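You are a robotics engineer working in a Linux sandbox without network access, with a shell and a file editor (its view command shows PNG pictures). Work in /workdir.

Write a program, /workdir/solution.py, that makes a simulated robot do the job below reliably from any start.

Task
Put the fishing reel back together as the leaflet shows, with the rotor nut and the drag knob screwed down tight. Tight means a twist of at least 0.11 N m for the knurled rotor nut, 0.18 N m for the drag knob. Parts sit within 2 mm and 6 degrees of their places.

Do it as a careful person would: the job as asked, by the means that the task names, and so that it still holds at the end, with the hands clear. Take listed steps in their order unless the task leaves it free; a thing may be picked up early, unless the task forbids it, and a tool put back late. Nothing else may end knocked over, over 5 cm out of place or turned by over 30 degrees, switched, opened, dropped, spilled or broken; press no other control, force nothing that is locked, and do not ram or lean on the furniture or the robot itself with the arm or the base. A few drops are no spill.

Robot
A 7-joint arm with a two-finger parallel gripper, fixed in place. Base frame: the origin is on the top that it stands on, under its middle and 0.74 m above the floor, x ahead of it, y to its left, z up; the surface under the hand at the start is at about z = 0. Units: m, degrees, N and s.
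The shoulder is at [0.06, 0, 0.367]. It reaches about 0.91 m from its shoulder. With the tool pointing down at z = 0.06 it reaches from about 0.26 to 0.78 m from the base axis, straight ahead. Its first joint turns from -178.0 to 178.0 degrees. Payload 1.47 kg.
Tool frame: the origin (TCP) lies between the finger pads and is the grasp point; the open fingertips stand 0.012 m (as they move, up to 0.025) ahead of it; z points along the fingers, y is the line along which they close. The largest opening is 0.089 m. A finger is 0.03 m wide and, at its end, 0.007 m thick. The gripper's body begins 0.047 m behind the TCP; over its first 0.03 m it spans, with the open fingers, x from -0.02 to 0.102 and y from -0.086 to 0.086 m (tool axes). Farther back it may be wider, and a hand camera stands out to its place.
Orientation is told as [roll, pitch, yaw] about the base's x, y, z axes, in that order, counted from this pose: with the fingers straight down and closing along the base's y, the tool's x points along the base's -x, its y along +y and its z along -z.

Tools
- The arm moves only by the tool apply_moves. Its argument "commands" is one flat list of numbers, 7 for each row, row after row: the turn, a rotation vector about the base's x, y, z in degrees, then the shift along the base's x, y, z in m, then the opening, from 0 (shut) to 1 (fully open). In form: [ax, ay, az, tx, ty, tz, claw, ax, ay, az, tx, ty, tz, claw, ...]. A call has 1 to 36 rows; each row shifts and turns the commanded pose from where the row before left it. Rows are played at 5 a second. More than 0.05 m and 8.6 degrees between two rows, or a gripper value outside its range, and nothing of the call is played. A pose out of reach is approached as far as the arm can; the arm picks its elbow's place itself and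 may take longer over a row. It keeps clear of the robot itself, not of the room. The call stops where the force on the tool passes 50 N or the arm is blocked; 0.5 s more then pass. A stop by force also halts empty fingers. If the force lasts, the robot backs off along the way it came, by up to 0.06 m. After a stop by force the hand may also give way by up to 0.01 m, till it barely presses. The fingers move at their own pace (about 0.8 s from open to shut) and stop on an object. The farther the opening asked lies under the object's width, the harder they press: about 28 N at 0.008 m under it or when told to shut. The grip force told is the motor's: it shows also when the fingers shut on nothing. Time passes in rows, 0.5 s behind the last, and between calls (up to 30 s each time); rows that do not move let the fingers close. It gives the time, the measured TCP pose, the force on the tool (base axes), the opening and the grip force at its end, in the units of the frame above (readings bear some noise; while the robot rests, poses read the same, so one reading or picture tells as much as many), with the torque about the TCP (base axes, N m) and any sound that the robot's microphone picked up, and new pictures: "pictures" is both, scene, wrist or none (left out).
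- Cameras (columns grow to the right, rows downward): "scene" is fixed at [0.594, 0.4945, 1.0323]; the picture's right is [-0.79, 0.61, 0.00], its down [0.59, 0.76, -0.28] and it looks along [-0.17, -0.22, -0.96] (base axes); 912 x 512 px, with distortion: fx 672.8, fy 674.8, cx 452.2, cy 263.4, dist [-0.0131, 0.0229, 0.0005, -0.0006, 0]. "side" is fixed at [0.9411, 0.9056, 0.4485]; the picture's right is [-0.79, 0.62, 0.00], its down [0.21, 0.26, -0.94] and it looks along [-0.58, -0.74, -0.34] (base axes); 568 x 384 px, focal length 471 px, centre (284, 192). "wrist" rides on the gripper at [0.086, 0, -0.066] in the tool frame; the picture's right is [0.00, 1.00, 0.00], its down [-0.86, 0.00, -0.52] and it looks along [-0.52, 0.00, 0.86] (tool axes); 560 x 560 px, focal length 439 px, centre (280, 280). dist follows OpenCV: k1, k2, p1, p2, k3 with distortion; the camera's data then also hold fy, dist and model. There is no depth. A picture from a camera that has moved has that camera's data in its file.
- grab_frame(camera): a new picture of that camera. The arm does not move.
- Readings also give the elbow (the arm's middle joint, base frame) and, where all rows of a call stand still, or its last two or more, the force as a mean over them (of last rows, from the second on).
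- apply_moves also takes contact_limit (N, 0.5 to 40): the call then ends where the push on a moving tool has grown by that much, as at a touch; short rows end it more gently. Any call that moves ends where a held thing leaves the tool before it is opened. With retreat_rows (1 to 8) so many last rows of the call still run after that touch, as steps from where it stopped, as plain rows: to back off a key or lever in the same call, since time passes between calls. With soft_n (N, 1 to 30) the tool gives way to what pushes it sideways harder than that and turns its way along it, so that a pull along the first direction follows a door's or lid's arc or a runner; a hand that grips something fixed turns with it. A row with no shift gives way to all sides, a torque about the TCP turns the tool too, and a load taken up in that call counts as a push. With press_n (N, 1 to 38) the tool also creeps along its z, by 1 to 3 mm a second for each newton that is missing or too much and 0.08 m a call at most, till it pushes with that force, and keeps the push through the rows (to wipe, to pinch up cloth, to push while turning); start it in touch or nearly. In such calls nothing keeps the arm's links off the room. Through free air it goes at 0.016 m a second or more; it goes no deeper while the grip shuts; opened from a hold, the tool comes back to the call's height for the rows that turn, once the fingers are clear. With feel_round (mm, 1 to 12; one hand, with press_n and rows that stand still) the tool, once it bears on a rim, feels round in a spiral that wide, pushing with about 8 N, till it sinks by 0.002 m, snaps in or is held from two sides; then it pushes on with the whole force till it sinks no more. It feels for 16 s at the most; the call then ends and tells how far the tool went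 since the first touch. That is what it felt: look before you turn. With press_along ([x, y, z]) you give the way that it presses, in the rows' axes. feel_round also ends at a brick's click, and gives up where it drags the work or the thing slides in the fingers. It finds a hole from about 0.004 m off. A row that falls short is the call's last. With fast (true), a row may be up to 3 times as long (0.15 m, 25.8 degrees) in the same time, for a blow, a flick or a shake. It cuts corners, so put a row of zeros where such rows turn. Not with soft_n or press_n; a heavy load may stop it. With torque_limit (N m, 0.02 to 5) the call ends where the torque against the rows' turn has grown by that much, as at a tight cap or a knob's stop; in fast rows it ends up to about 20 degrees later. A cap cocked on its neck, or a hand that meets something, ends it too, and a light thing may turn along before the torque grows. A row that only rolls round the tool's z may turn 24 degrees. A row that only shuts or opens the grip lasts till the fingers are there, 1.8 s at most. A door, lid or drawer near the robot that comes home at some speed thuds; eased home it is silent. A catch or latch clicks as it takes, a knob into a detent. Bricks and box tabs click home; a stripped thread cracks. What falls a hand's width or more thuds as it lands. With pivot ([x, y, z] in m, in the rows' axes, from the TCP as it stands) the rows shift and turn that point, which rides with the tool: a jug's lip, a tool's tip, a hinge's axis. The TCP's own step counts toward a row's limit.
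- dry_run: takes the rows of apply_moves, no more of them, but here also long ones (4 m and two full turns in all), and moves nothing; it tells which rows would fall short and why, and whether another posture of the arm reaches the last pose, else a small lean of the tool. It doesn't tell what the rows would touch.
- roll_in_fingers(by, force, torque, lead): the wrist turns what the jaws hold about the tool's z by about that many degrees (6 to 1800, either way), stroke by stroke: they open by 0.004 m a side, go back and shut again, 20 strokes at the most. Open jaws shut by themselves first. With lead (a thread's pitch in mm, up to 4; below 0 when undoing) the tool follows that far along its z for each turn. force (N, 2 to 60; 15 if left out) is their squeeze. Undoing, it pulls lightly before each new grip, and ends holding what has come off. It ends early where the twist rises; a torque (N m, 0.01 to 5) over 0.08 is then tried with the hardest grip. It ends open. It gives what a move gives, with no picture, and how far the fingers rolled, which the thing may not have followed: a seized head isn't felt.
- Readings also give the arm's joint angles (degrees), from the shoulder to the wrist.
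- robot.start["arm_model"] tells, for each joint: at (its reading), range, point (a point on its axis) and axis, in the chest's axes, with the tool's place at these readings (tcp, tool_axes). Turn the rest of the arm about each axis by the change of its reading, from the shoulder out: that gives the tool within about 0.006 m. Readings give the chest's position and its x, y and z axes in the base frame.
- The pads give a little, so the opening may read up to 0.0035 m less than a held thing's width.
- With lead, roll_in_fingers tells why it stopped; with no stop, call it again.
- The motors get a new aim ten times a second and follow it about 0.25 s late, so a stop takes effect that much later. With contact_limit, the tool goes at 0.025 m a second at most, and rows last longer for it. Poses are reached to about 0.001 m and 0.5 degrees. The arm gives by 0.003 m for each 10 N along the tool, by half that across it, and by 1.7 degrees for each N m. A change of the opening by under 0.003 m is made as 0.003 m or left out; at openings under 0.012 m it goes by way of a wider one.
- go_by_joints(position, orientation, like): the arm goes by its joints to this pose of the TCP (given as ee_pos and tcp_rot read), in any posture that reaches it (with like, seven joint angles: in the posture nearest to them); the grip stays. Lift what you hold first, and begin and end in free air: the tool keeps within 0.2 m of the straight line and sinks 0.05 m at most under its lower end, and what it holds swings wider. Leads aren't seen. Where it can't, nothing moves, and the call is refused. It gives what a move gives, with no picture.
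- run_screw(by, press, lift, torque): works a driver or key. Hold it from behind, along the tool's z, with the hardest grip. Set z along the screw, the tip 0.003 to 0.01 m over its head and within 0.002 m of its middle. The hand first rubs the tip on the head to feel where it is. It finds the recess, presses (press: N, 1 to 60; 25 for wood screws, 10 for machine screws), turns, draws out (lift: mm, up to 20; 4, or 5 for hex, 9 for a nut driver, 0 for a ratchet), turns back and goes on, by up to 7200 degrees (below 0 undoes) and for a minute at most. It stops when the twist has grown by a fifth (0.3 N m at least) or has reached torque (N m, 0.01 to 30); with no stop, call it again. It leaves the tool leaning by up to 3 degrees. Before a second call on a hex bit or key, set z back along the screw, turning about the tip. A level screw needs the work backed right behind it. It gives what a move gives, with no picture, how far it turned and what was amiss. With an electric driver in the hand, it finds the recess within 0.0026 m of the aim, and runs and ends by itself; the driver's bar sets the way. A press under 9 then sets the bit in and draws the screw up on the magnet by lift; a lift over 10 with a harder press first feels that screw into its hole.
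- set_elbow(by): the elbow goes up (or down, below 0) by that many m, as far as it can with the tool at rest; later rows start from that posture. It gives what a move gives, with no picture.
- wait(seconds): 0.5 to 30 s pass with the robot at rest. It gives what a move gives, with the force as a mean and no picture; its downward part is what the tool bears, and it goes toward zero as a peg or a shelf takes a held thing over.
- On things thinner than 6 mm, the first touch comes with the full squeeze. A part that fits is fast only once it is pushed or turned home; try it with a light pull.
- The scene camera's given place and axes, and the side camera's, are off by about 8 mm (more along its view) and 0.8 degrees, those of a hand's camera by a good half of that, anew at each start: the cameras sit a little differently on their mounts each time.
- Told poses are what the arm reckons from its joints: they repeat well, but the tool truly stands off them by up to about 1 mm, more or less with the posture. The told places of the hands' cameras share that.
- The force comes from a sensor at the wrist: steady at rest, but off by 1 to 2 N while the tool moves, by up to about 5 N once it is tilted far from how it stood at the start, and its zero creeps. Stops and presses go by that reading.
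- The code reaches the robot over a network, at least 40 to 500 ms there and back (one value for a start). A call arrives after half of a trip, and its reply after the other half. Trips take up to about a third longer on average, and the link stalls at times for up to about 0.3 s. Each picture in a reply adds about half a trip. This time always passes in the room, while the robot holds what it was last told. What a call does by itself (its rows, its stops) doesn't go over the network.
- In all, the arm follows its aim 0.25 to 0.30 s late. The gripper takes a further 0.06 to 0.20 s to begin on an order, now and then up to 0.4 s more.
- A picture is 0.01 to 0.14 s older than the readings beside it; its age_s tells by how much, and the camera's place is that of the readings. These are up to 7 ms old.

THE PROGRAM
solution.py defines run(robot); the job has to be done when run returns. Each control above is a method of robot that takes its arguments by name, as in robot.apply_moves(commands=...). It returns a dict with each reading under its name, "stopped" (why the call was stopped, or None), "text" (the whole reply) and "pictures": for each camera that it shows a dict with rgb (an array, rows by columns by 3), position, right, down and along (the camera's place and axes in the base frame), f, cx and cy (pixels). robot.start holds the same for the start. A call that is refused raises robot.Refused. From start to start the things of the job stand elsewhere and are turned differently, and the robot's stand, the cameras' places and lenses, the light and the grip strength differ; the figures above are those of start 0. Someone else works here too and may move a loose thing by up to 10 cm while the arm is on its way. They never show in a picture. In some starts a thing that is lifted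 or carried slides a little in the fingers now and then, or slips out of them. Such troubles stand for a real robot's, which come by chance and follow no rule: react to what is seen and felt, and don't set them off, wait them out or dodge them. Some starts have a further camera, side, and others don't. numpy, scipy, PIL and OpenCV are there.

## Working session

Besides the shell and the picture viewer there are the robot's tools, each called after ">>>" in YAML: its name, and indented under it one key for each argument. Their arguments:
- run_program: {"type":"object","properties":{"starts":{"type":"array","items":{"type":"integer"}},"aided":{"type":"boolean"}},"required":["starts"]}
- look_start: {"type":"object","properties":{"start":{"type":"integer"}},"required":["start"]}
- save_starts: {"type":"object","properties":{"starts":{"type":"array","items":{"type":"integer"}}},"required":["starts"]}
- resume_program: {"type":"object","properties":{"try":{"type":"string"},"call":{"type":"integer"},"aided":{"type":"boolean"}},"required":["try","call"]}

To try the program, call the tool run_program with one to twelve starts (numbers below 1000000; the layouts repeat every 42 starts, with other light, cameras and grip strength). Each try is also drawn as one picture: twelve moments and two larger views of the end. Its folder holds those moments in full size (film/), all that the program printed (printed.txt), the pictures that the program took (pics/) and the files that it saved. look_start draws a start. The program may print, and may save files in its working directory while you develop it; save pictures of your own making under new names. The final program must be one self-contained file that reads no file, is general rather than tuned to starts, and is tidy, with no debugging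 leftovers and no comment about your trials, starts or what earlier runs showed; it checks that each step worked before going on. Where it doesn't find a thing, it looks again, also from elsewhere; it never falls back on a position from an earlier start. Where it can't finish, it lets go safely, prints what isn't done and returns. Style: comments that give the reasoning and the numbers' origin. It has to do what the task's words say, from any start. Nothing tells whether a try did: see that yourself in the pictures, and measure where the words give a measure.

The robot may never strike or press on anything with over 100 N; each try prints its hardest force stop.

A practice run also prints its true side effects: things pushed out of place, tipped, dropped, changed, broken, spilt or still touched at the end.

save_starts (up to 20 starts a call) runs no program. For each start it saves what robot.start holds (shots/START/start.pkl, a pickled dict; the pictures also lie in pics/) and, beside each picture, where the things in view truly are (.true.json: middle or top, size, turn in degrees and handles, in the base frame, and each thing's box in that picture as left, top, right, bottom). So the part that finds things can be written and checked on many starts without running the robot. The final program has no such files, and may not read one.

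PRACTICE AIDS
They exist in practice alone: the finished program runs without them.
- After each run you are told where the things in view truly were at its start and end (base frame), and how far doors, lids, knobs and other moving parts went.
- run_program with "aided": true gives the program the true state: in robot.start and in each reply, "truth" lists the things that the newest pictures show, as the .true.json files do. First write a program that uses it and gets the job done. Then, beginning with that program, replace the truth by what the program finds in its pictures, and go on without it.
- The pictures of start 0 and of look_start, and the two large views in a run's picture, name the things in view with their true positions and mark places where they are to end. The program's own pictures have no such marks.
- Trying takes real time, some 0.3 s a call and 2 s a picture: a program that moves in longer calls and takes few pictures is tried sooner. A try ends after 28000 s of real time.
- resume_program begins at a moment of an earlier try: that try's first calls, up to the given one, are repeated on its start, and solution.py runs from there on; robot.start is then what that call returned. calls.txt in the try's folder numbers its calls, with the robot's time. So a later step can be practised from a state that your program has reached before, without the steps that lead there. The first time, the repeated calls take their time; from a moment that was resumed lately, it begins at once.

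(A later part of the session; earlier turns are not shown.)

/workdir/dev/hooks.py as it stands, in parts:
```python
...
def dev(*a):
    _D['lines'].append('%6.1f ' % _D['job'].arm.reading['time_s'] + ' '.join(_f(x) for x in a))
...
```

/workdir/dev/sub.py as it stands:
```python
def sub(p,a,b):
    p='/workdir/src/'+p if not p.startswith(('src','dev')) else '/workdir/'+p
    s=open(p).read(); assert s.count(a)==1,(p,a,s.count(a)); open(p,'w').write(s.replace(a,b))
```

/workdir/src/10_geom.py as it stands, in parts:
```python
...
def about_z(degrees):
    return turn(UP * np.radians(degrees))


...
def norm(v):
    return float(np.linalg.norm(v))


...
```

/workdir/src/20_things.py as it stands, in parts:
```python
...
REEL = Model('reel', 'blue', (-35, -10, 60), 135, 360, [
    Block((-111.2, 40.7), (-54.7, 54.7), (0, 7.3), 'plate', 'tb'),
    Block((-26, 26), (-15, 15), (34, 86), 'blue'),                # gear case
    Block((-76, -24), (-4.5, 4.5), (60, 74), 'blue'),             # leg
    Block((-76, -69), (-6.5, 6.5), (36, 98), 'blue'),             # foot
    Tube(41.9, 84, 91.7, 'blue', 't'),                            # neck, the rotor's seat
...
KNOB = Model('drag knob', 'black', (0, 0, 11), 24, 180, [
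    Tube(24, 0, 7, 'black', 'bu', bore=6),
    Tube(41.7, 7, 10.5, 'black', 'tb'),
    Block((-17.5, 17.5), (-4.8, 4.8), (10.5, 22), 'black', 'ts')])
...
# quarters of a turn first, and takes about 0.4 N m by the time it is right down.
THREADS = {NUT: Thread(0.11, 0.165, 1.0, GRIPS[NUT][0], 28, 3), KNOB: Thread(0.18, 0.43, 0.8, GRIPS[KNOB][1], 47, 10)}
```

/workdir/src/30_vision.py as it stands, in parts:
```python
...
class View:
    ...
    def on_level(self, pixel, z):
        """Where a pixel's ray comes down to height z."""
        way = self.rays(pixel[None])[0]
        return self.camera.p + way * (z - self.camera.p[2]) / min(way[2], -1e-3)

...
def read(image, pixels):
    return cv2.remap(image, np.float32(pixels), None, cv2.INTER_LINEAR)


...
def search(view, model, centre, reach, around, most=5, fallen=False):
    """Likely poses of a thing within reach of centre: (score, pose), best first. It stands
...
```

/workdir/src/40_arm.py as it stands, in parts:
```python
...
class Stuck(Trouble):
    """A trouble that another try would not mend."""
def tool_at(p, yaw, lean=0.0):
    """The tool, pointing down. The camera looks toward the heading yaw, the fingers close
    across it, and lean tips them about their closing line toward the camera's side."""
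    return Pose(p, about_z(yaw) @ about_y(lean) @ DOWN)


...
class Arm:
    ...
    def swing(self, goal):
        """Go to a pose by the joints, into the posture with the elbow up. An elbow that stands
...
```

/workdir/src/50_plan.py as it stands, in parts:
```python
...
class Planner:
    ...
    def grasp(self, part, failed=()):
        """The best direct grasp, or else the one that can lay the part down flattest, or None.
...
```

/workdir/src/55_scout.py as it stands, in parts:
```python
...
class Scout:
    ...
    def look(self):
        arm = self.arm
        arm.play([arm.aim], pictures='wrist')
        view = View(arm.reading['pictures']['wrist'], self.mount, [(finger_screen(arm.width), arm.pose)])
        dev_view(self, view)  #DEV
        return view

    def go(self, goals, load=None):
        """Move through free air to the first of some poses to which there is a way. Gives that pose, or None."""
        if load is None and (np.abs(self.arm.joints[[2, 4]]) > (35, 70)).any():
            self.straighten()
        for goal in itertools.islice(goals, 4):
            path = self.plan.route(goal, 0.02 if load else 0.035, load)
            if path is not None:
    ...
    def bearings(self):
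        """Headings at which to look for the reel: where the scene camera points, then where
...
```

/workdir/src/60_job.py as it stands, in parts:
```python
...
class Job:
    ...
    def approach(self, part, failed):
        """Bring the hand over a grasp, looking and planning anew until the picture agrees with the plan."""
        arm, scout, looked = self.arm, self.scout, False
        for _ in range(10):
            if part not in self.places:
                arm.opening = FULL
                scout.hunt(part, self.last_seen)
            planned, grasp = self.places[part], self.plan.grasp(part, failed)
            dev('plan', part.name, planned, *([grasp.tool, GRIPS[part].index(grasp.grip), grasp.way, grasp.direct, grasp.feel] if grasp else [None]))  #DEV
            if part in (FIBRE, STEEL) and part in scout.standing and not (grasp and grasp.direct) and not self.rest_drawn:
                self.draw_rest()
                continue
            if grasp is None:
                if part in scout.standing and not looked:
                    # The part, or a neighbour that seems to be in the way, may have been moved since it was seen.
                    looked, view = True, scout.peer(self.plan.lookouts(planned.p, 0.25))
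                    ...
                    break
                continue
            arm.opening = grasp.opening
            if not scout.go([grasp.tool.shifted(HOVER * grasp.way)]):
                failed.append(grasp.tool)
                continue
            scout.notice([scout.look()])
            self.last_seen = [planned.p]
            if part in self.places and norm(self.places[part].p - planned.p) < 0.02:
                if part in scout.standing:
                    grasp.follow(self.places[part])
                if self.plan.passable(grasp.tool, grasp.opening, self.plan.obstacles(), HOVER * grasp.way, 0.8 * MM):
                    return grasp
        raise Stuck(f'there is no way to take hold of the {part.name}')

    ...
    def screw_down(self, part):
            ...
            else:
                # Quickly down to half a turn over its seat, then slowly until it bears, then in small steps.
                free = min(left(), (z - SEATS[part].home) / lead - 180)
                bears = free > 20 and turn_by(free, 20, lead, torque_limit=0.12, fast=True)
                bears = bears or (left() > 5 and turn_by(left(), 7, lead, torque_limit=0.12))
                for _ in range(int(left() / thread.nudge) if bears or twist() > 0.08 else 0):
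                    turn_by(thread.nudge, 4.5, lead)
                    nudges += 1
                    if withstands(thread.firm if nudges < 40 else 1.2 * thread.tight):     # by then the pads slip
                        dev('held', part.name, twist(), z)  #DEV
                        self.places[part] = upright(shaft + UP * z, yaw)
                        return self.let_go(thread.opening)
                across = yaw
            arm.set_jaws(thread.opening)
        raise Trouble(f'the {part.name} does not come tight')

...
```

```bash
cd /workdir && python3 - <<'E'
exec(open('dev/sub.py').read())
sub('20_things.py',"GRIPS[KNOB][1], 47, 10)}","GRIPS[KNOB][1], 47, 8)}")
sub('60_job.py',"if nudges < 40 else","if nudges < 50 else")
sub('55_scout.py',"""        arm = self.arm
        for ahead in self.bearings():
            # Leaning by 30 degrees, the camera looks straight down on 0.6 m of the bench.
            arm.swing(tool_at(arm.foot + about_z(ahead) @ (0.45, 0, 0.4), ahead + 180, 30))
            wide = self.look()
            score, reel = (search(wide, REEL, wide.on_level(wide.c, 0), 0.35, [], most=8) or [(0.0, None)])[0]
            dev('reel', score, reel)  #DEV
            if score > 0.7:
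                break
        else:
            raise Stuck('the reel is not to be seen')
""","""        arm, best = self.arm, 0.0
        for ahead in self.bearings():
            # Leaning by 30 degrees, the camera looks straight down on 0.6 m of the bench.
            arm.swing(tool_at(arm.foot + about_z(ahead) @ (0.45, 0, 0.4), ahead + 180, 30))
            view = self.look()
            for score, pose in search(view, REEL, view.on_level(view.c, 0), 0.35, [], most=8):
                if score > best:
                    best, reel, wide = score, pose, view
            dev('reel', best)  #DEV
            if best > 0.7:
                break
        if best < 0.5:
            raise Stuck('the reel is not to be seen')
""")
sub('60_job.py',"""            if part in self.places and norm(self.places[part].p - planned.p) < 0.02:
""","""            if part not in self.places:
                failed.append(grasp.tool)       # if it is still there, it glares from this side
            elif norm(self.places[part].p - planned.p) < 0.02:
""")
E
grep -h ' reel ' runs/02[4689]*/log.txt runs/03[23]*/log.txt | grep -v GIVE | awk '{print $3}' | sort -n | tr '\n' ' '; echo; grep -h 'notice' runs/028*/log.txt runs/033*/log.txt | sed 's/.*notice \([a-z ]*\) \([0-9.]*\) .*/\1;\2/' | awk -F';' '{k=int($2*20)/20; h[$1,k]++; n[$1]=1} END{for(m in n){printf "%-13s",m; for(k=6;k<=20;k++) printf " %d:%d",k*5,h[m,k/20]; print ""}}'; sed -n '/===== fibre/,/gripped/p' runs/033_start212/log.txt | cut -c1-130
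```

```text
0 0 0.06633 0.06674 0.08923 0.09362 0.7623 0.7766 0.8112 0.8155 0.838 0.8495 0.8575 0.8633 0.8651 0.867 0.8786 0.8786 0.8847 0.8859 0.8862 0.8866 0.8872 0.8882 0.889 0.8894 0.8901 0.8928 0.893 0.8951 0.8951 0.8998 0.8999 0.9 0.9054 0.9062 0.9092 0.9099 0.9102 0.9137 0.9154 0.9162 0.9173 0.9173 0.9182 0.9189 0.9194 0.9204 0.9217 0.9239 0.9241 0.9243 0.9271 0.9271 0.9274 0.9289 0.9289 0.9289 0.9305 0.9313 0.9327 0.9327 0.9328 0.9328 0.9335 0.9348 0.9356 0.9361 0.9372 0.9385 0.9389 0.9425 0.9549 0.9565 0.959 
rotor         30:0 35:0 40:0 45:0 50:0 55:0 60:0 65:0 70:0 75:0 80:1 85:16 90:18 95:11 100:0
steel washer  30:0 35:0 40:0 45:0 50:0 55:0 60:0 65:1 70:1 75:7 80:12 85:27 90:21 95:8 100:0
rotor nut     30:0 35:0 40:0 45:0 50:0 55:0 60:0 65:0 70:0 75:0 80:1 85:8 90:44 95:3 100:0
drag knob     30:0 35:1 40:0 45:0 50:0 55:0 60:1 65:1 70:2 75:5 80:14 85:38 90:26 95:5 100:0
spool         30:0 35:0 40:0 45:0 50:0 55:0 60:0 65:0 70:2 75:6 80:18 85:22 90:13 95:1 100:0
washer rest   30:0 35:1 40:0 45:0 50:1 55:0 60:0 65:1 70:1 75:2 80:12 85:33 90:31 95:2 100:0
fibre washer  30:0 35:0 40:0 45:0 50:0 55:0 60:0 65:0 70:0 75:2 80:0 85:5 90:30 95:27 100:0
click gear    30:0 35:0 40:0 45:0 50:0 55:0 60:0 65:0 70:2 75:1 80:4 85:16 90:29 95:12 100:0
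 383.8 ===== fibre washer
 383.8 hunt fibre washer [801.8 298.9 -1.041e-13] 0.25
 390.4 LOOK 28 <744.6 275.2 141.4 y-157.6 lean 40.1> [26 50 -1 93 26 -4 -23]
 390.4 notice washer rest 0.9174 <780.8 311.9 0.0 y1.9>
 390.4 notice fibre washer 0.955 <754.8 311.2 18.0 y1.9>
 390.4 notice steel washer 0.9286 <807.0 312.7 18.0 y1.9>
 390.4 plan fibre washer <754.8 311.2 18.0 y1.9> <755.5 312.4 43.7 y-118.1 lean 16.0> 0 [-0.1298 -0.2432 0.9613] True False
 395.3 LOOK 29 <741.8 285.7 149.2 y-117.8 lean 16.0> [19 59 2 61 12 49 -49]
 395.3 notice washer rest 0.8808 <780.9 312.0 -0.0 y1.7>
 395.3 notice fibre washer 0.9511 <754.8 311.0 18.0 y1.9>
 395.3 notice steel washer 0.9391 <807.0 312.5 18.0 y1.9>
 402.4 down fibre washer None <755.5 312.4 43.7 y-117.8 lean 16.0> <755.5 312.2 43.7 y-118.1 lean 16.0> [-0.2 0.1 0.6]
 404.1 gripped 0.0241 27.8 [-0.2 0.1 0.6]
```

```bash
cd /workdir && awk '$2>719 && $2<760' runs/032_start159/calls.txt | cut -c1-100; grep -h -B1 -A3 ' dragged ' runs/032*/log.txt | grep -v -e LOOK -e notice | cut -c1-140; for d in runs/032*; do grep -e ' dragged ' -e ' examined ' $d/log.txt | grep -B1 -A1 dragged | grep examined | cut -c1-100| sed "s/^/$(basename $d)/"; done; cat dev/lab4.py
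```

```text
249 719.7 s apply_moves
250 721.0 s apply_moves
251 740.2 s apply_moves
252 741.4 s apply_moves
253 747.5 s apply_moves
254 748.8 s apply_moves
255 754.4 s apply_moves
256 755.9 s apply_moves
257 758.3 s apply_moves
 721.0 drag fibre washer <96.8 461.5 38.0 y-216.1 lean 16.0> [0 0 0.11] [0.03 -0.05196 0] [0 0 0.11]
 755.9 dragged <126.9 409.1 27.4 y-216.5 lean 16.2> <126.8 409.5 45.2 y-216.1 lean 16.0> [-1.1 0.8 3.6] None
 758.3 hunt fibre washer [131 427.5 7.628] 0.32
--
 183.2 drag rotor nut <481.2 162.9 46.8 y-159.7 lean 40.0> [0.0663 0.02458 0.08426] [0.04596 0.03857 0] [0 0 0.11]
 212.0 dragged <527.4 202.1 28.8 y-159.8 lean 40.0> <527.2 201.5 46.9 y-159.7 lean 40.0> [0.5 -0.3 -0.1] None
 214.3 hunt rotor nut [509.6 181.8 7.647] 0.32
--
 238.6 drag rotor nut <283.0 -609.3 46.3 y-188.8 lean 8.0> [0 0 0.11] [-0.04596 0.03857 0] [0 0 0.11]
 264.6 dragged <237.0 -571.1 36.3 y-188.7 lean 7.9> <237.0 -570.7 44.1 y-188.8 lean 8.0> [0.7 -1.1 2.5] None
 266.8 hunt rotor nut [258.2 -573.6 10.25] 0.32
032_start159 679.3 examined fibre washer 2 0.9203 <110.0 463.9 7.6 y0.0> [110 463.9 9.128]
032_start159 774.4 examined fibre washer 2 0.9149 <110.0 463.8 7.6 y0.0> [110 463.8 9.093]
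032_start174 183.2 examined rotor nut 2 0.8219 <477.4 154.8 7.6 y0.0> [477.4 154.8 13.15]
032_start174 230.7 examined rotor nut 2 0.8921 <499.9 172.4 8.5 y0.0> [499.9 172.4 14.03]
032_start175 238.6 examined rotor nut 2 0.5966 <290.4 -600.6 9.8 y-105.5 tilt 85.4> [294.3 -604.4 10.26]
032_start175 297.2 examined rotor nut 2 0.4638 <264.1 -580.3 28.5 y-139.0 lean 90.0> [259.9 -583.9 28.51]


def _do(self):
    arm, scout = self.arm, self.scout
    scout.survey()
    def tr(name):
        arm.play([arm.aim], pictures='wrist')
        return [(t['centre'], t['tilt']) for t in arm.reading['truth'] if name in t['name']]
    for part, name in ((FIBRE, 'fiber'), (STEEL, 'steel'), (GEAR, 'gear'), (NUT, 'nut')):
        self.pick(self.approach(part, [])); self.set_down(); p = self.last_seen[0] * (1, 1, 0)
        for lean, way, force in ((0, 0, 3), (-32, 180, 3), (-32, 90, 3), (-32, -90, 6)):
            yaw = arm.easy_yaw(p) + 180 * 0; arm.opening = 0.0
            t = tool_at((0, 0, 0), yaw, lean); tip = t.out((0.0155 * (lean < 0), 0, fingertip(0)))
            t = t.shifted(p + UP * part.corners[:, 2].max() - tip)
            assert scout.go([t.raised(0.06)]); arm.set_jaws(0); before = tr(name); arm.move(t.raised(0.008))
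            s = arm.move(t.raised(-0.004), 0.003, contact_limit=2); dev('touch', s, arm.pose.p - t.p, arm.reading['force'])
            d = about_z(yaw + way)[:, 0] * 0.03
            s = arm.play([arm.aim] * 3 + arm.line(arm.aim, arm.aim.shifted(d), 0.003), press_n=force, press_along=[0, 0, -1]); dev('dragged', s, arm.pose.p - t.p, arm.reading['force'])
            arm.move(arm.aim.raised(0.06)); after = tr(name)
            dev('RESULT', name, lean, way, force, d * 1000, before, after)
            if after: p = np.array(after[0][0]) * (1, 1, 0)
        self.places[part] = Pose(p)
Job.do = _do
```

```bash
cd /workdir && ls && ls src dev runs | head -120
```

```text
dev
pics
runs
shots
solution.py
src
start0
dev:
base.py
cal.py
cal14.pkl
cases.pkl
cases.py
casts.pkl
check.py
col0.py
dims.py
drop.py
dropdata.py
e1.py
e2.py
e3.py
eng.py
final.sh
hooks.py
inhand.py
inject.py
lab1.py
lab2.py
lab3.py
lab4.py
landed.py
last.sh
lastview.py
lib.py
log.sh
m.png
m1.py
m2.png
m2.py
m3.py
m4.py
mk.sh
mont.py
moved.py
reels.pkl
sheet.py
sheet0.png
sheet12.png
sheet24.png
sheet36.png
slides.py
slips.py
state.py
sub.py
sum.sh
t1.py
t10.py
t11.py
t12.py
t13.py
t14.py
t2.py
t3.py
t4.py
t5.py
t6.py
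t6b.py
t7.py
t8.py
t9.py
tidy_v1.py
truth.py

runs:
002_start1
005_start0
006_start0
007_start0
008_start0
009_start0
010_start0
011_start0
012_start0
013_start0
014_start0
014_start10
014_start11
014_start18
014_start2
014_start23
014_start27
014_start38
014_start39
014_start51
014_start8
014_start9
015_start0
016_start0
017_start0
018_start1
018_start2
018_start3
018_start5
019_start1
019_start10
019_start11
019_start12
019_start13
019_start14
019_start2
019_start4
019_start6
019_start7
019_start8
019_start9
020_start12
020_start5
020_start7
021_start42
021_start47
021_start49
021_start52
021_start53
021_start55
021_start56
021_start65
```

```bash
cd /workdir && wc -l src/* && cat src/60_job.py
```

```text
    11 src/00_head.py
   261 src/10_geom.py
   139 src/20_things.py
   188 src/30_vision.py
   157 src/35_edges.py
   230 src/40_arm.py
   294 src/50_plan.py
   252 src/55_scout.py
   359 src/60_job.py
  1891 total


# ------------------------------------------------------------------ the job

SQUEEZE = 0.012     # asked under a part's width; from 0.008 on the fingers press with their full force
CLEAR = 0.053       # a part carried this high passes over the tallest loose thing, the spool
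STROKE = 162        # the last joint is turned this far either way; at its end, 175, the arm would swerve


class Job:
    def __init__(self, robot):
        self.arm = Arm(robot)
        self.scout = Scout(self.arm)
        self.places, self.plan = self.scout.places, self.scout.plan
        self.grasp = None       # the grasp that the hand is in, or on its way into
        self.held = None        # the pose, in the tool's frame, of the part in the hand
        self.last_seen = []     # where to begin the hunt for a part that has gone missing
        self.rest_drawn = False
        self.todo = list(SEATS)

    def holds(self):
        return self.held is not None and self.arm.width > self.grasp.grip.width - 5 * MM

    def check_hold(self):
        if not self.holds():
            raise Trouble(f'the {self.grasp.part.name} has slipped out')

    def approach(self, part, failed):
        """Bring the hand over a grasp, looking and planning anew until the picture agrees with the plan."""
        arm, scout, looked = self.arm, self.scout, False
        for _ in range(10):
            if part not in self.places:
                arm.opening = FULL
                scout.hunt(part, self.last_seen)
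            planned, grasp = self.places[part], self.plan.grasp(part, failed)
            dev('plan', part.name, planned, *([grasp.tool, GRIPS[part].index(grasp.grip), grasp.way, grasp.direct, grasp.feel] if grasp else [None]))  #DEV
            if part in (FIBRE, STEEL) and part in scout.standing and not (grasp and grasp.direct) and not self.rest_drawn:
                self.draw_rest()
                continue
            if grasp is None:
                if part in scout.standing and not looked:
                    # The part, or a neighbour that seems to be in the way, may have been moved since it was seen.
                    looked, view = True, scout.peer(self.plan.lookouts(planned.p, 0.25))
                    scout.notice([view] if view else [])
                elif part is REST or not self.drag(part, failed):
                    break
                continue
            arm.opening = grasp.opening
            if not scout.go([grasp.tool.shifted(HOVER * grasp.way)]):
                failed.append(grasp.tool)
                continue
            scout.notice([scout.look()])
            self.last_seen = [planned.p]
            if part not in self.places:
                failed.append(grasp.tool)       # if it is still there, it glares from this side
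            elif norm(self.places[part].p - planned.p) < 0.02:
                if part in scout.standing:
                    grasp.follow(self.places[part])
                if self.plan.passable(grasp.tool, grasp.opening, self.plan.obstacles(), HOVER * grasp.way, 0.8 * MM):
                    return grasp
        raise Stuck(f'there is no way to take hold of the {part.name}')

    def drag(self, part, failed):
        """Draw a part that the fingers can't get round into the open, pressing lightly on it. Gives whether it could try."""
        arm = self.arm
        arm.opening = 0.0
        drags = (drag for drag in self.plan.drags(part) if not tried(drag[0], failed))
        for tool, way_in, shift, way_out in itertools.islice(drags, 4):
            failed.append(tool)
            dev('drag', part.name, tool, way_in, shift, way_out)  #DEV
            if not self.scout.go([tool.raised(POISED).shifted(way_in)]):
                continue
            self.last_seen = [self.places.pop(part).p + 0.7 * shift]
            self.scout.doubt(part)
            arm.set_jaws(0.0)
            if arm.touch(tool.raised(POISED)) and norm(arm.aim.p - tool.p) > 2 * POISED:
                arm.move(tool.raised(POISED).shifted(way_in), 0.015)
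                return True
            arm.move(arm.aim.raised(-2 * POISED), 0.0016, contact_limit=2)
            end = arm.aim.shifted(shift)
            for _ in range(3):
                if not arm.play([arm.aim] * 3 + arm.line(arm.aim, end.at_height(arm.aim.p[2]), 0.003),
                                press_n=3, press_along=[0, 0, -1]) or norm(arm.reading['force']) > 8:
                    break
            dev('dragged', arm.pose, end, arm.reading['force'], arm.reading['stopped'])  #DEV
            arm.move(arm.aim.shifted(way_out), 0.015)
            return True
        return False

    def take_hold(self, grasp):
        """Go from over a grasp into it, and shut the fingers."""
        arm, part, grip, tool = self.arm, grasp.part, grasp.grip, grasp.tool
        self.grasp = grasp
        arm.must(arm.move(tool.shifted((HOVER - 0.01) * grasp.way)))
        stopped = arm.touch(tool.shifted(-4.5 * MM * grasp.feel * grasp.way))
        dev('down', part.name, stopped, arm.pose, tool, arm.reading['force'])  #DEV
        if stopped and norm(arm.pose.p - tool.p) > 2 * MM and not (grasp.feel and arm.pose.p[2] < tool.p[2]):
            raise Trouble('the fingers met something on the way down')
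        if stopped:
            arm.move(arm.aim.raised(0.2 * MM))
        arm.set_jaws(grip.width - SQUEEZE)
        dev('gripped', arm.width, arm.reading['gripper_force'], arm.reading['force'])  #DEV
        if abs(arm.width - grip.width) > 3 * MM:
            raise Trouble(f'the fingers missed the {part.name}')

    def draw_rest(self):
        """A washer on the far end of a rest that points at the robot can be out of reach. Slide the
        rest nearer, by well under the 5 cm that a thing may end out of place."""
        arm, grasp, self.rest_drawn = self.arm, self.approach(REST, []), True
        shift = 0.035 * about_z(heading(arm.foot - grasp.pose.p))[:, 0]
        self.take_hold(grasp)
        start = arm.aim.p
        arm.move(arm.aim.shifted(shift), 0.003, contact_limit=5)
        for thing in {REST, FIBRE, STEEL} & set(self.scout.standing) & set(self.places):
            self.places[thing] = self.places[thing].shifted(arm.aim.p - start)
        arm.set_jaws(grasp.opening)
        arm.must(arm.move(arm.aim.shifted(HOVER * grasp.way), 0.015))
        self.grasp = None
        self.scout.notice([self.scout.look()])

    def pick(self, grasp):
        """Take hold of a part and lift it clear."""
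        arm, part, grip = self.arm, grasp.part, grasp.grip
        self.take_hold(grasp)
        # The pads have pushed it to their middle and turned it square.
        between = arm.pose.into(grasp.pose.out(UP * grip.level)) * (1, 0, 1)
        self.held = Pose(between - grasp.held.R[:, 2] * grip.level, grasp.held.R)
        del self.places[part]
        body = grasp.pose.out(np.vstack([part.corners, np.zeros(3)]))
        for far in np.arange(0.015, HOVER + MM, 0.005):
            if (body + far * grasp.way)[:, 2].min() > CLEAR and gap(self.plan.around(), body + far * grasp.way) > 0.012:
                break
        arm.must(arm.move(arm.aim.shifted(far * grasp.way), 0.01))
        self.check_hold()

    def set_down(self):
        """Lay the part in the hand on a bare spot of the bench, as flat as the hand can."""
        arm, part, grip = self.arm, self.grasp.part, self.grasp.grip
        tools = self.plan.lay_down(part, grip, self.held, self.scout.spots)
        if not self.scout.go((tool.raised(CLEAR) for tool in tools), (part, self.held)):
            raise Trouble(f'there is no room to put the {part.name} down')
        arm.touch(arm.aim.raised(-CLEAR - MM))
        dev('set down', part.name, arm.pose @ self.held, arm.pose, arm.reading['stopped'])  #DEV
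        self.last_seen, self.held, self.grasp = [(arm.pose @ self.held).p], None, None
        self.scout.doubt(part)
        arm.set_jaws(grip.width + 2 * LET_GO)
        arm.set_jaws(grip.width + 0.025)
        arm.must(arm.move(arm.aim.raised(HOVER), 0.015))

    def see_in_hand(self):
        view, tool = self.scout.look(), self.arm.pose
        self.check_hold()
        seen = tool.inverse() @ in_hand(view, self.grasp.part, tool @ self.held, self.plan.around(), tool)
        dev('in hand', self.grasp.part.name, 0, '->', np.round((seen.p - self.held.p) * 1000, 1), np.round(np.degrees(rotvec_of(seen.R @ self.held.R.T)), 1))  #DEV
        self.held = seen

    def where_to_let_go(self):
        """A part may lie in the hand a little otherwise than planned; the fingers may then come down to a touch."""
        hold = self.grasp.part, self.grasp.grip, self.held
        return self.plan.release(*hold) or self.plan.release(*hold, room=0.0)

    def slide_on(self, goal):
        """Lower the part over the shaft. Gives whether it is far enough on to go the rest by itself."""
        arm, engaged = self.arm, SEATS[self.grasp.part].engaged + 0.5 * MM
        arm.move(goal.at_height(TIP + 0.004) @ self.held.inverse(), 0.005, contact_limit=5)
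        for push in (5, 10, None):
            if push:        # the shaft's chamfer draws a hole in from 1.3 mm off, but that takes some force
                arm.move(goal.raised(-0.7 * MM) @ self.held.inverse(), 0.003, contact_limit=push)
            else:           # it stands on the shaft's end or on a shoulder: feel for the hole, then ease off
                arm.play([arm.aim] * 2, press_n=8, feel_round=3, press_along=[0, 0, -1])
                dev('felt', arm.pose @ self.held, arm.reading['force'], arm.width)  #DEV
                arm.play([arm.aim] * 6, soft_n=2)
            dev('slid', self.grasp.part.name, push, arm.reading['stopped'], arm.pose @ self.held, goal, arm.reading['force'], arm.width)  #DEV
            self.check_hold()
            if (arm.pose @ self.held).p[2] < engaged:
                return True
        return False

    def put_on(self):
        """Carry the part to the shaft, slide it down as far as the fingers can go with it, and let go.
        Gives its heading there."""
        arm, part, grip = self.arm, self.grasp.part, self.grasp.grip
        goal, high = self.where_to_let_go(), TIP + 0.006 + 2 * grip.bites[0]      # clear, however far it has slid
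        if goal is None or not self.scout.go([goal.at_height(high) @ self.held.inverse()], (part, self.held)):
            raise Trouble(f'the {part.name} cannot be brought to the shaft as it is held')
        for _ in range(4):
            self.see_in_hand()
            goal = self.where_to_let_go()
            if goal is None:
                break
            goal = goal.shifted(dev_offset())  #DEV
            if self.slide_on(goal):
                self.held = None
                self.let_go(grip.width + 2 * LET_GO)
                return goal.yaw
            arm.must(arm.move(goal.at_height(high) @ self.held.inverse(), 0.01))
        raise Trouble(f'the {part.name} does not go on the shaft')

    def let_go(self, opening):
        """Open, and rise until the fingertips are over the shaft's end."""
        arm = self.arm
        arm.set_jaws(opening)
        centres = arm.aim.out(hand_balls(opening)[0])
        arm.move(arm.aim.raised(max(0.0, TIP + 0.022 - centres[:, 2].min())), 0.012)
        self.grasp = None

    def is_seated(self, part, yaw):
        """Look whether a part has come to lie on its landing. If it is on the shaft at all, its place is noted."""
        landing, reel = SEATS[part].landing, self.places[REEL]
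        self.scout.doubt(part)
        pose, self.last_seen = self.scout.on_shaft(part, landing, yaw), []
        if pose is None:
            return False
        if abs(pose.p[2] - landing) > 2 * MM or (part is ROTOR and abs(wrap(pose.yaw - reel.yaw)) > 4):
            self.places[part] = upright(reel.p + UP * max(landing, pose.p[2]), pose.yaw)
            return False
        self.places[part] = upright(reel.p + UP * landing, pose.yaw)
        return True

    def screw_down(self, part):
        """Turn a threaded part clockwise, stroke by stroke, until it takes more than the twist asked for."""
        arm, thread, shaft = self.arm, THREADS[part], self.places[REEL].p
        grip, period, lead = thread.grip, part.period or 1, thread.pitch / 360
        over = fingertip(grip.width) + grip.level - grip.bites[0]
        across, z = self.places[part].yaw, self.places[part].p[2]      # a yaw at which the pads fit it; its height
        yaw, zeros, nudges = arm.easy_yaw(shaft), [], 0

        def turn_by(degrees, step, lead=0.0, **options):
            nonlocal yaw, z
            turns = np.linspace(0, degrees, int(abs(degrees) / step) + 2)[1:]
            stopped = arm.play([tool_at(shaft + UP * (z + over - lead * by), yaw - by) for by in turns], **options)
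            done = degrees / 2 + wrap(yaw - yaw_of(arm.aim) - degrees / 2)
            yaw, z = yaw - done, z - lead * done
            dev('  turned', degrees, done, bool(stopped), z, arm.width, arm.reading['force'], arm.reading['torque'], np.round(arm.joints))  #DEV
            return stopped

        def left():
            return STROKE - arm.joints[6]

        def twist():
            return arm.reading['torque'][2] - np.mean(zeros)

        def withstands(least):
            # A thread under load creeps on for some seconds, so only a twist that lasts at rest counts.
            for _ in range(6):
                if twist() < least:
                    return False
                arm.play([arm.aim] * 7)
            return True

        arm.opening = thread.opening
        if not self.scout.go([tool_at(shaft + UP * (TIP + 0.047), yaw)]):
            raise Trouble(f'there is no way to the {part.name}')
        arm.move(tool_at(shaft + UP * (z + over), yaw), 0.005, contact_limit=4)
        for _ in range(24):
            back = STROKE + arm.joints[6]
            turn_by((yaw + back - across) % period - back, 24, fast=True)
            zeros.append(arm.reading['torque'][2])
            arm.set_jaws(grip.width - SQUEEZE)
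            dev('stroke', len(zeros), z, arm.width, arm.reading['force'], arm.reading['torque'], np.round(arm.joints))  #DEV
            if abs(arm.width - grip.width) > 3 * MM:
                across += 60
            else:
                # Quickly down to half a turn over its seat, then slowly until it bears, then in small steps.
                free = min(left(), (z - SEATS[part].home) / lead - 180)
                bears = free > 20 and turn_by(free, 20, lead, torque_limit=0.12, fast=True)
                bears = bears or (left() > 5 and turn_by(left(), 7, lead, torque_limit=0.12))
                for _ in range(int(left() / thread.nudge) if bears or twist() > 0.08 else 0):
                    turn_by(thread.nudge, 4.5, lead)
                    nudges += 1
                    if withstands(thread.firm if nudges < 50 else 1.2 * thread.tight):     # by then the pads slip
                        dev('held', part.name, twist(), z)  #DEV
                        self.places[part] = upright(shaft + UP * z, yaw)
                        return self.let_go(thread.opening)
                across = yaw
            arm.set_jaws(thread.opening)
        raise Trouble(f'the {part.name} does not come tight')

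    def recover(self, part):
        """Get the hand free and empty after a trouble. Gives whether the part has fallen on to its seat."""
        arm, grasp, shaft = self.arm, self.grasp, self.places[REEL].p
        under_hand = arm.aim @ (self.held or Pose())
        at_shaft = self.held is not None and norm((under_hand.p - shaft)[:2]) < 0.03
        if self.holds() and at_shaft:
            arm.move(arm.aim.raised(max(0.0, TIP + 0.018 - under_hand.p[2])), 0.01)
        if self.holds():
            self.set_down()
            return False
        if self.held is not None:
            self.last_seen, self.held = [under_hand.p * (1, 1, 0)], None
        elif grasp is not None:
            arm.set_jaws(max(grasp.opening, arm.width + 0.006))
        way = grasp.way if grasp is not None and norm(arm.aim.p - grasp.tool.p) < HOVER else UP
        arm.move(arm.aim.shifted(way * max(0.03, ((0.21 if at_shaft else 0.12) - arm.aim.p[2]) / way[2])), 0.015)
        arm.opening, self.grasp = FULL, None
        if grasp is not None and grasp.part is part:
            self.places.pop(part, None)
            self.scout.doubt(part)
        return at_shaft and self.is_seated(part, under_hand.yaw)

    def fit_part(self, part):
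        """Get a part on to its landing on the shaft, whatever happens to it on the way."""
        failed, self.last_seen = [], []
        for _ in range(12):
            try:
                grasp = self.approach(part, failed)
                self.pick(grasp)
                if not grasp.direct:
                    self.set_down()
                elif self.is_seated(part, self.put_on()):
                    return
            except Stuck:
                if self.held is None and part not in self.places and self.is_seated(part, self.places[REEL].yaw):
                    return
                raise
            except Trouble as trouble:
                print(f'Trying again: {trouble}.')
                dev('!!! TROUBLE', str(trouble), self.arm.pose, self.arm.width)  #DEV
                dev_text(self.arm)  #DEV
                if self.grasp is not None and self.held is None:
                    failed.append(self.grasp.tool)
                if self.recover(part):
                    return
        raise Stuck(f'the {part.name} does not come to lie on its seat')

    def give_up(self):
        """Put down what the hand holds, where it is, and stand clear."""
        arm = self.arm
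        if self.holds():
            arm.move(arm.aim.at_height(0.0), 0.005, contact_limit=3)
        arm.set_jaws(arm.width + 0.012)
        arm.move(arm.aim.at_height(max(arm.aim.p[2], 0.26)), 0.015)

    def do(self):
        arm = self.arm
        self.scout.survey()
        for part in SEATS:
            dev('=====', part.name)  #DEV
            self.fit_part(part)
            if part in THREADS:
                self.screw_down(part)
                pose = self.scout.on_shaft(part, SEATS[part].home, self.places[part].yaw)
                if pose is None or abs(pose.p[2] - SEATS[part].home) > 2 * MM:
                    raise Trouble(f'the {part.name} has stuck before it is down')
            self.todo.remove(part)
        arm.move(arm.aim.raised(0.08))


def run(robot):
    job = Job(robot)
    dev_begin(job)  #DEV
    try:
        job.do()
    except (Trouble, robot.Refused) as trouble:
        dev('!!! GIVE UP', str(trouble))  #DEV
        job.give_up()
        print(f'Stopped: {trouble}. Not done: {", ".join(part.name for part in job.todo)}.')
    finally:  #DEV
        dev_end()  #DEV
```

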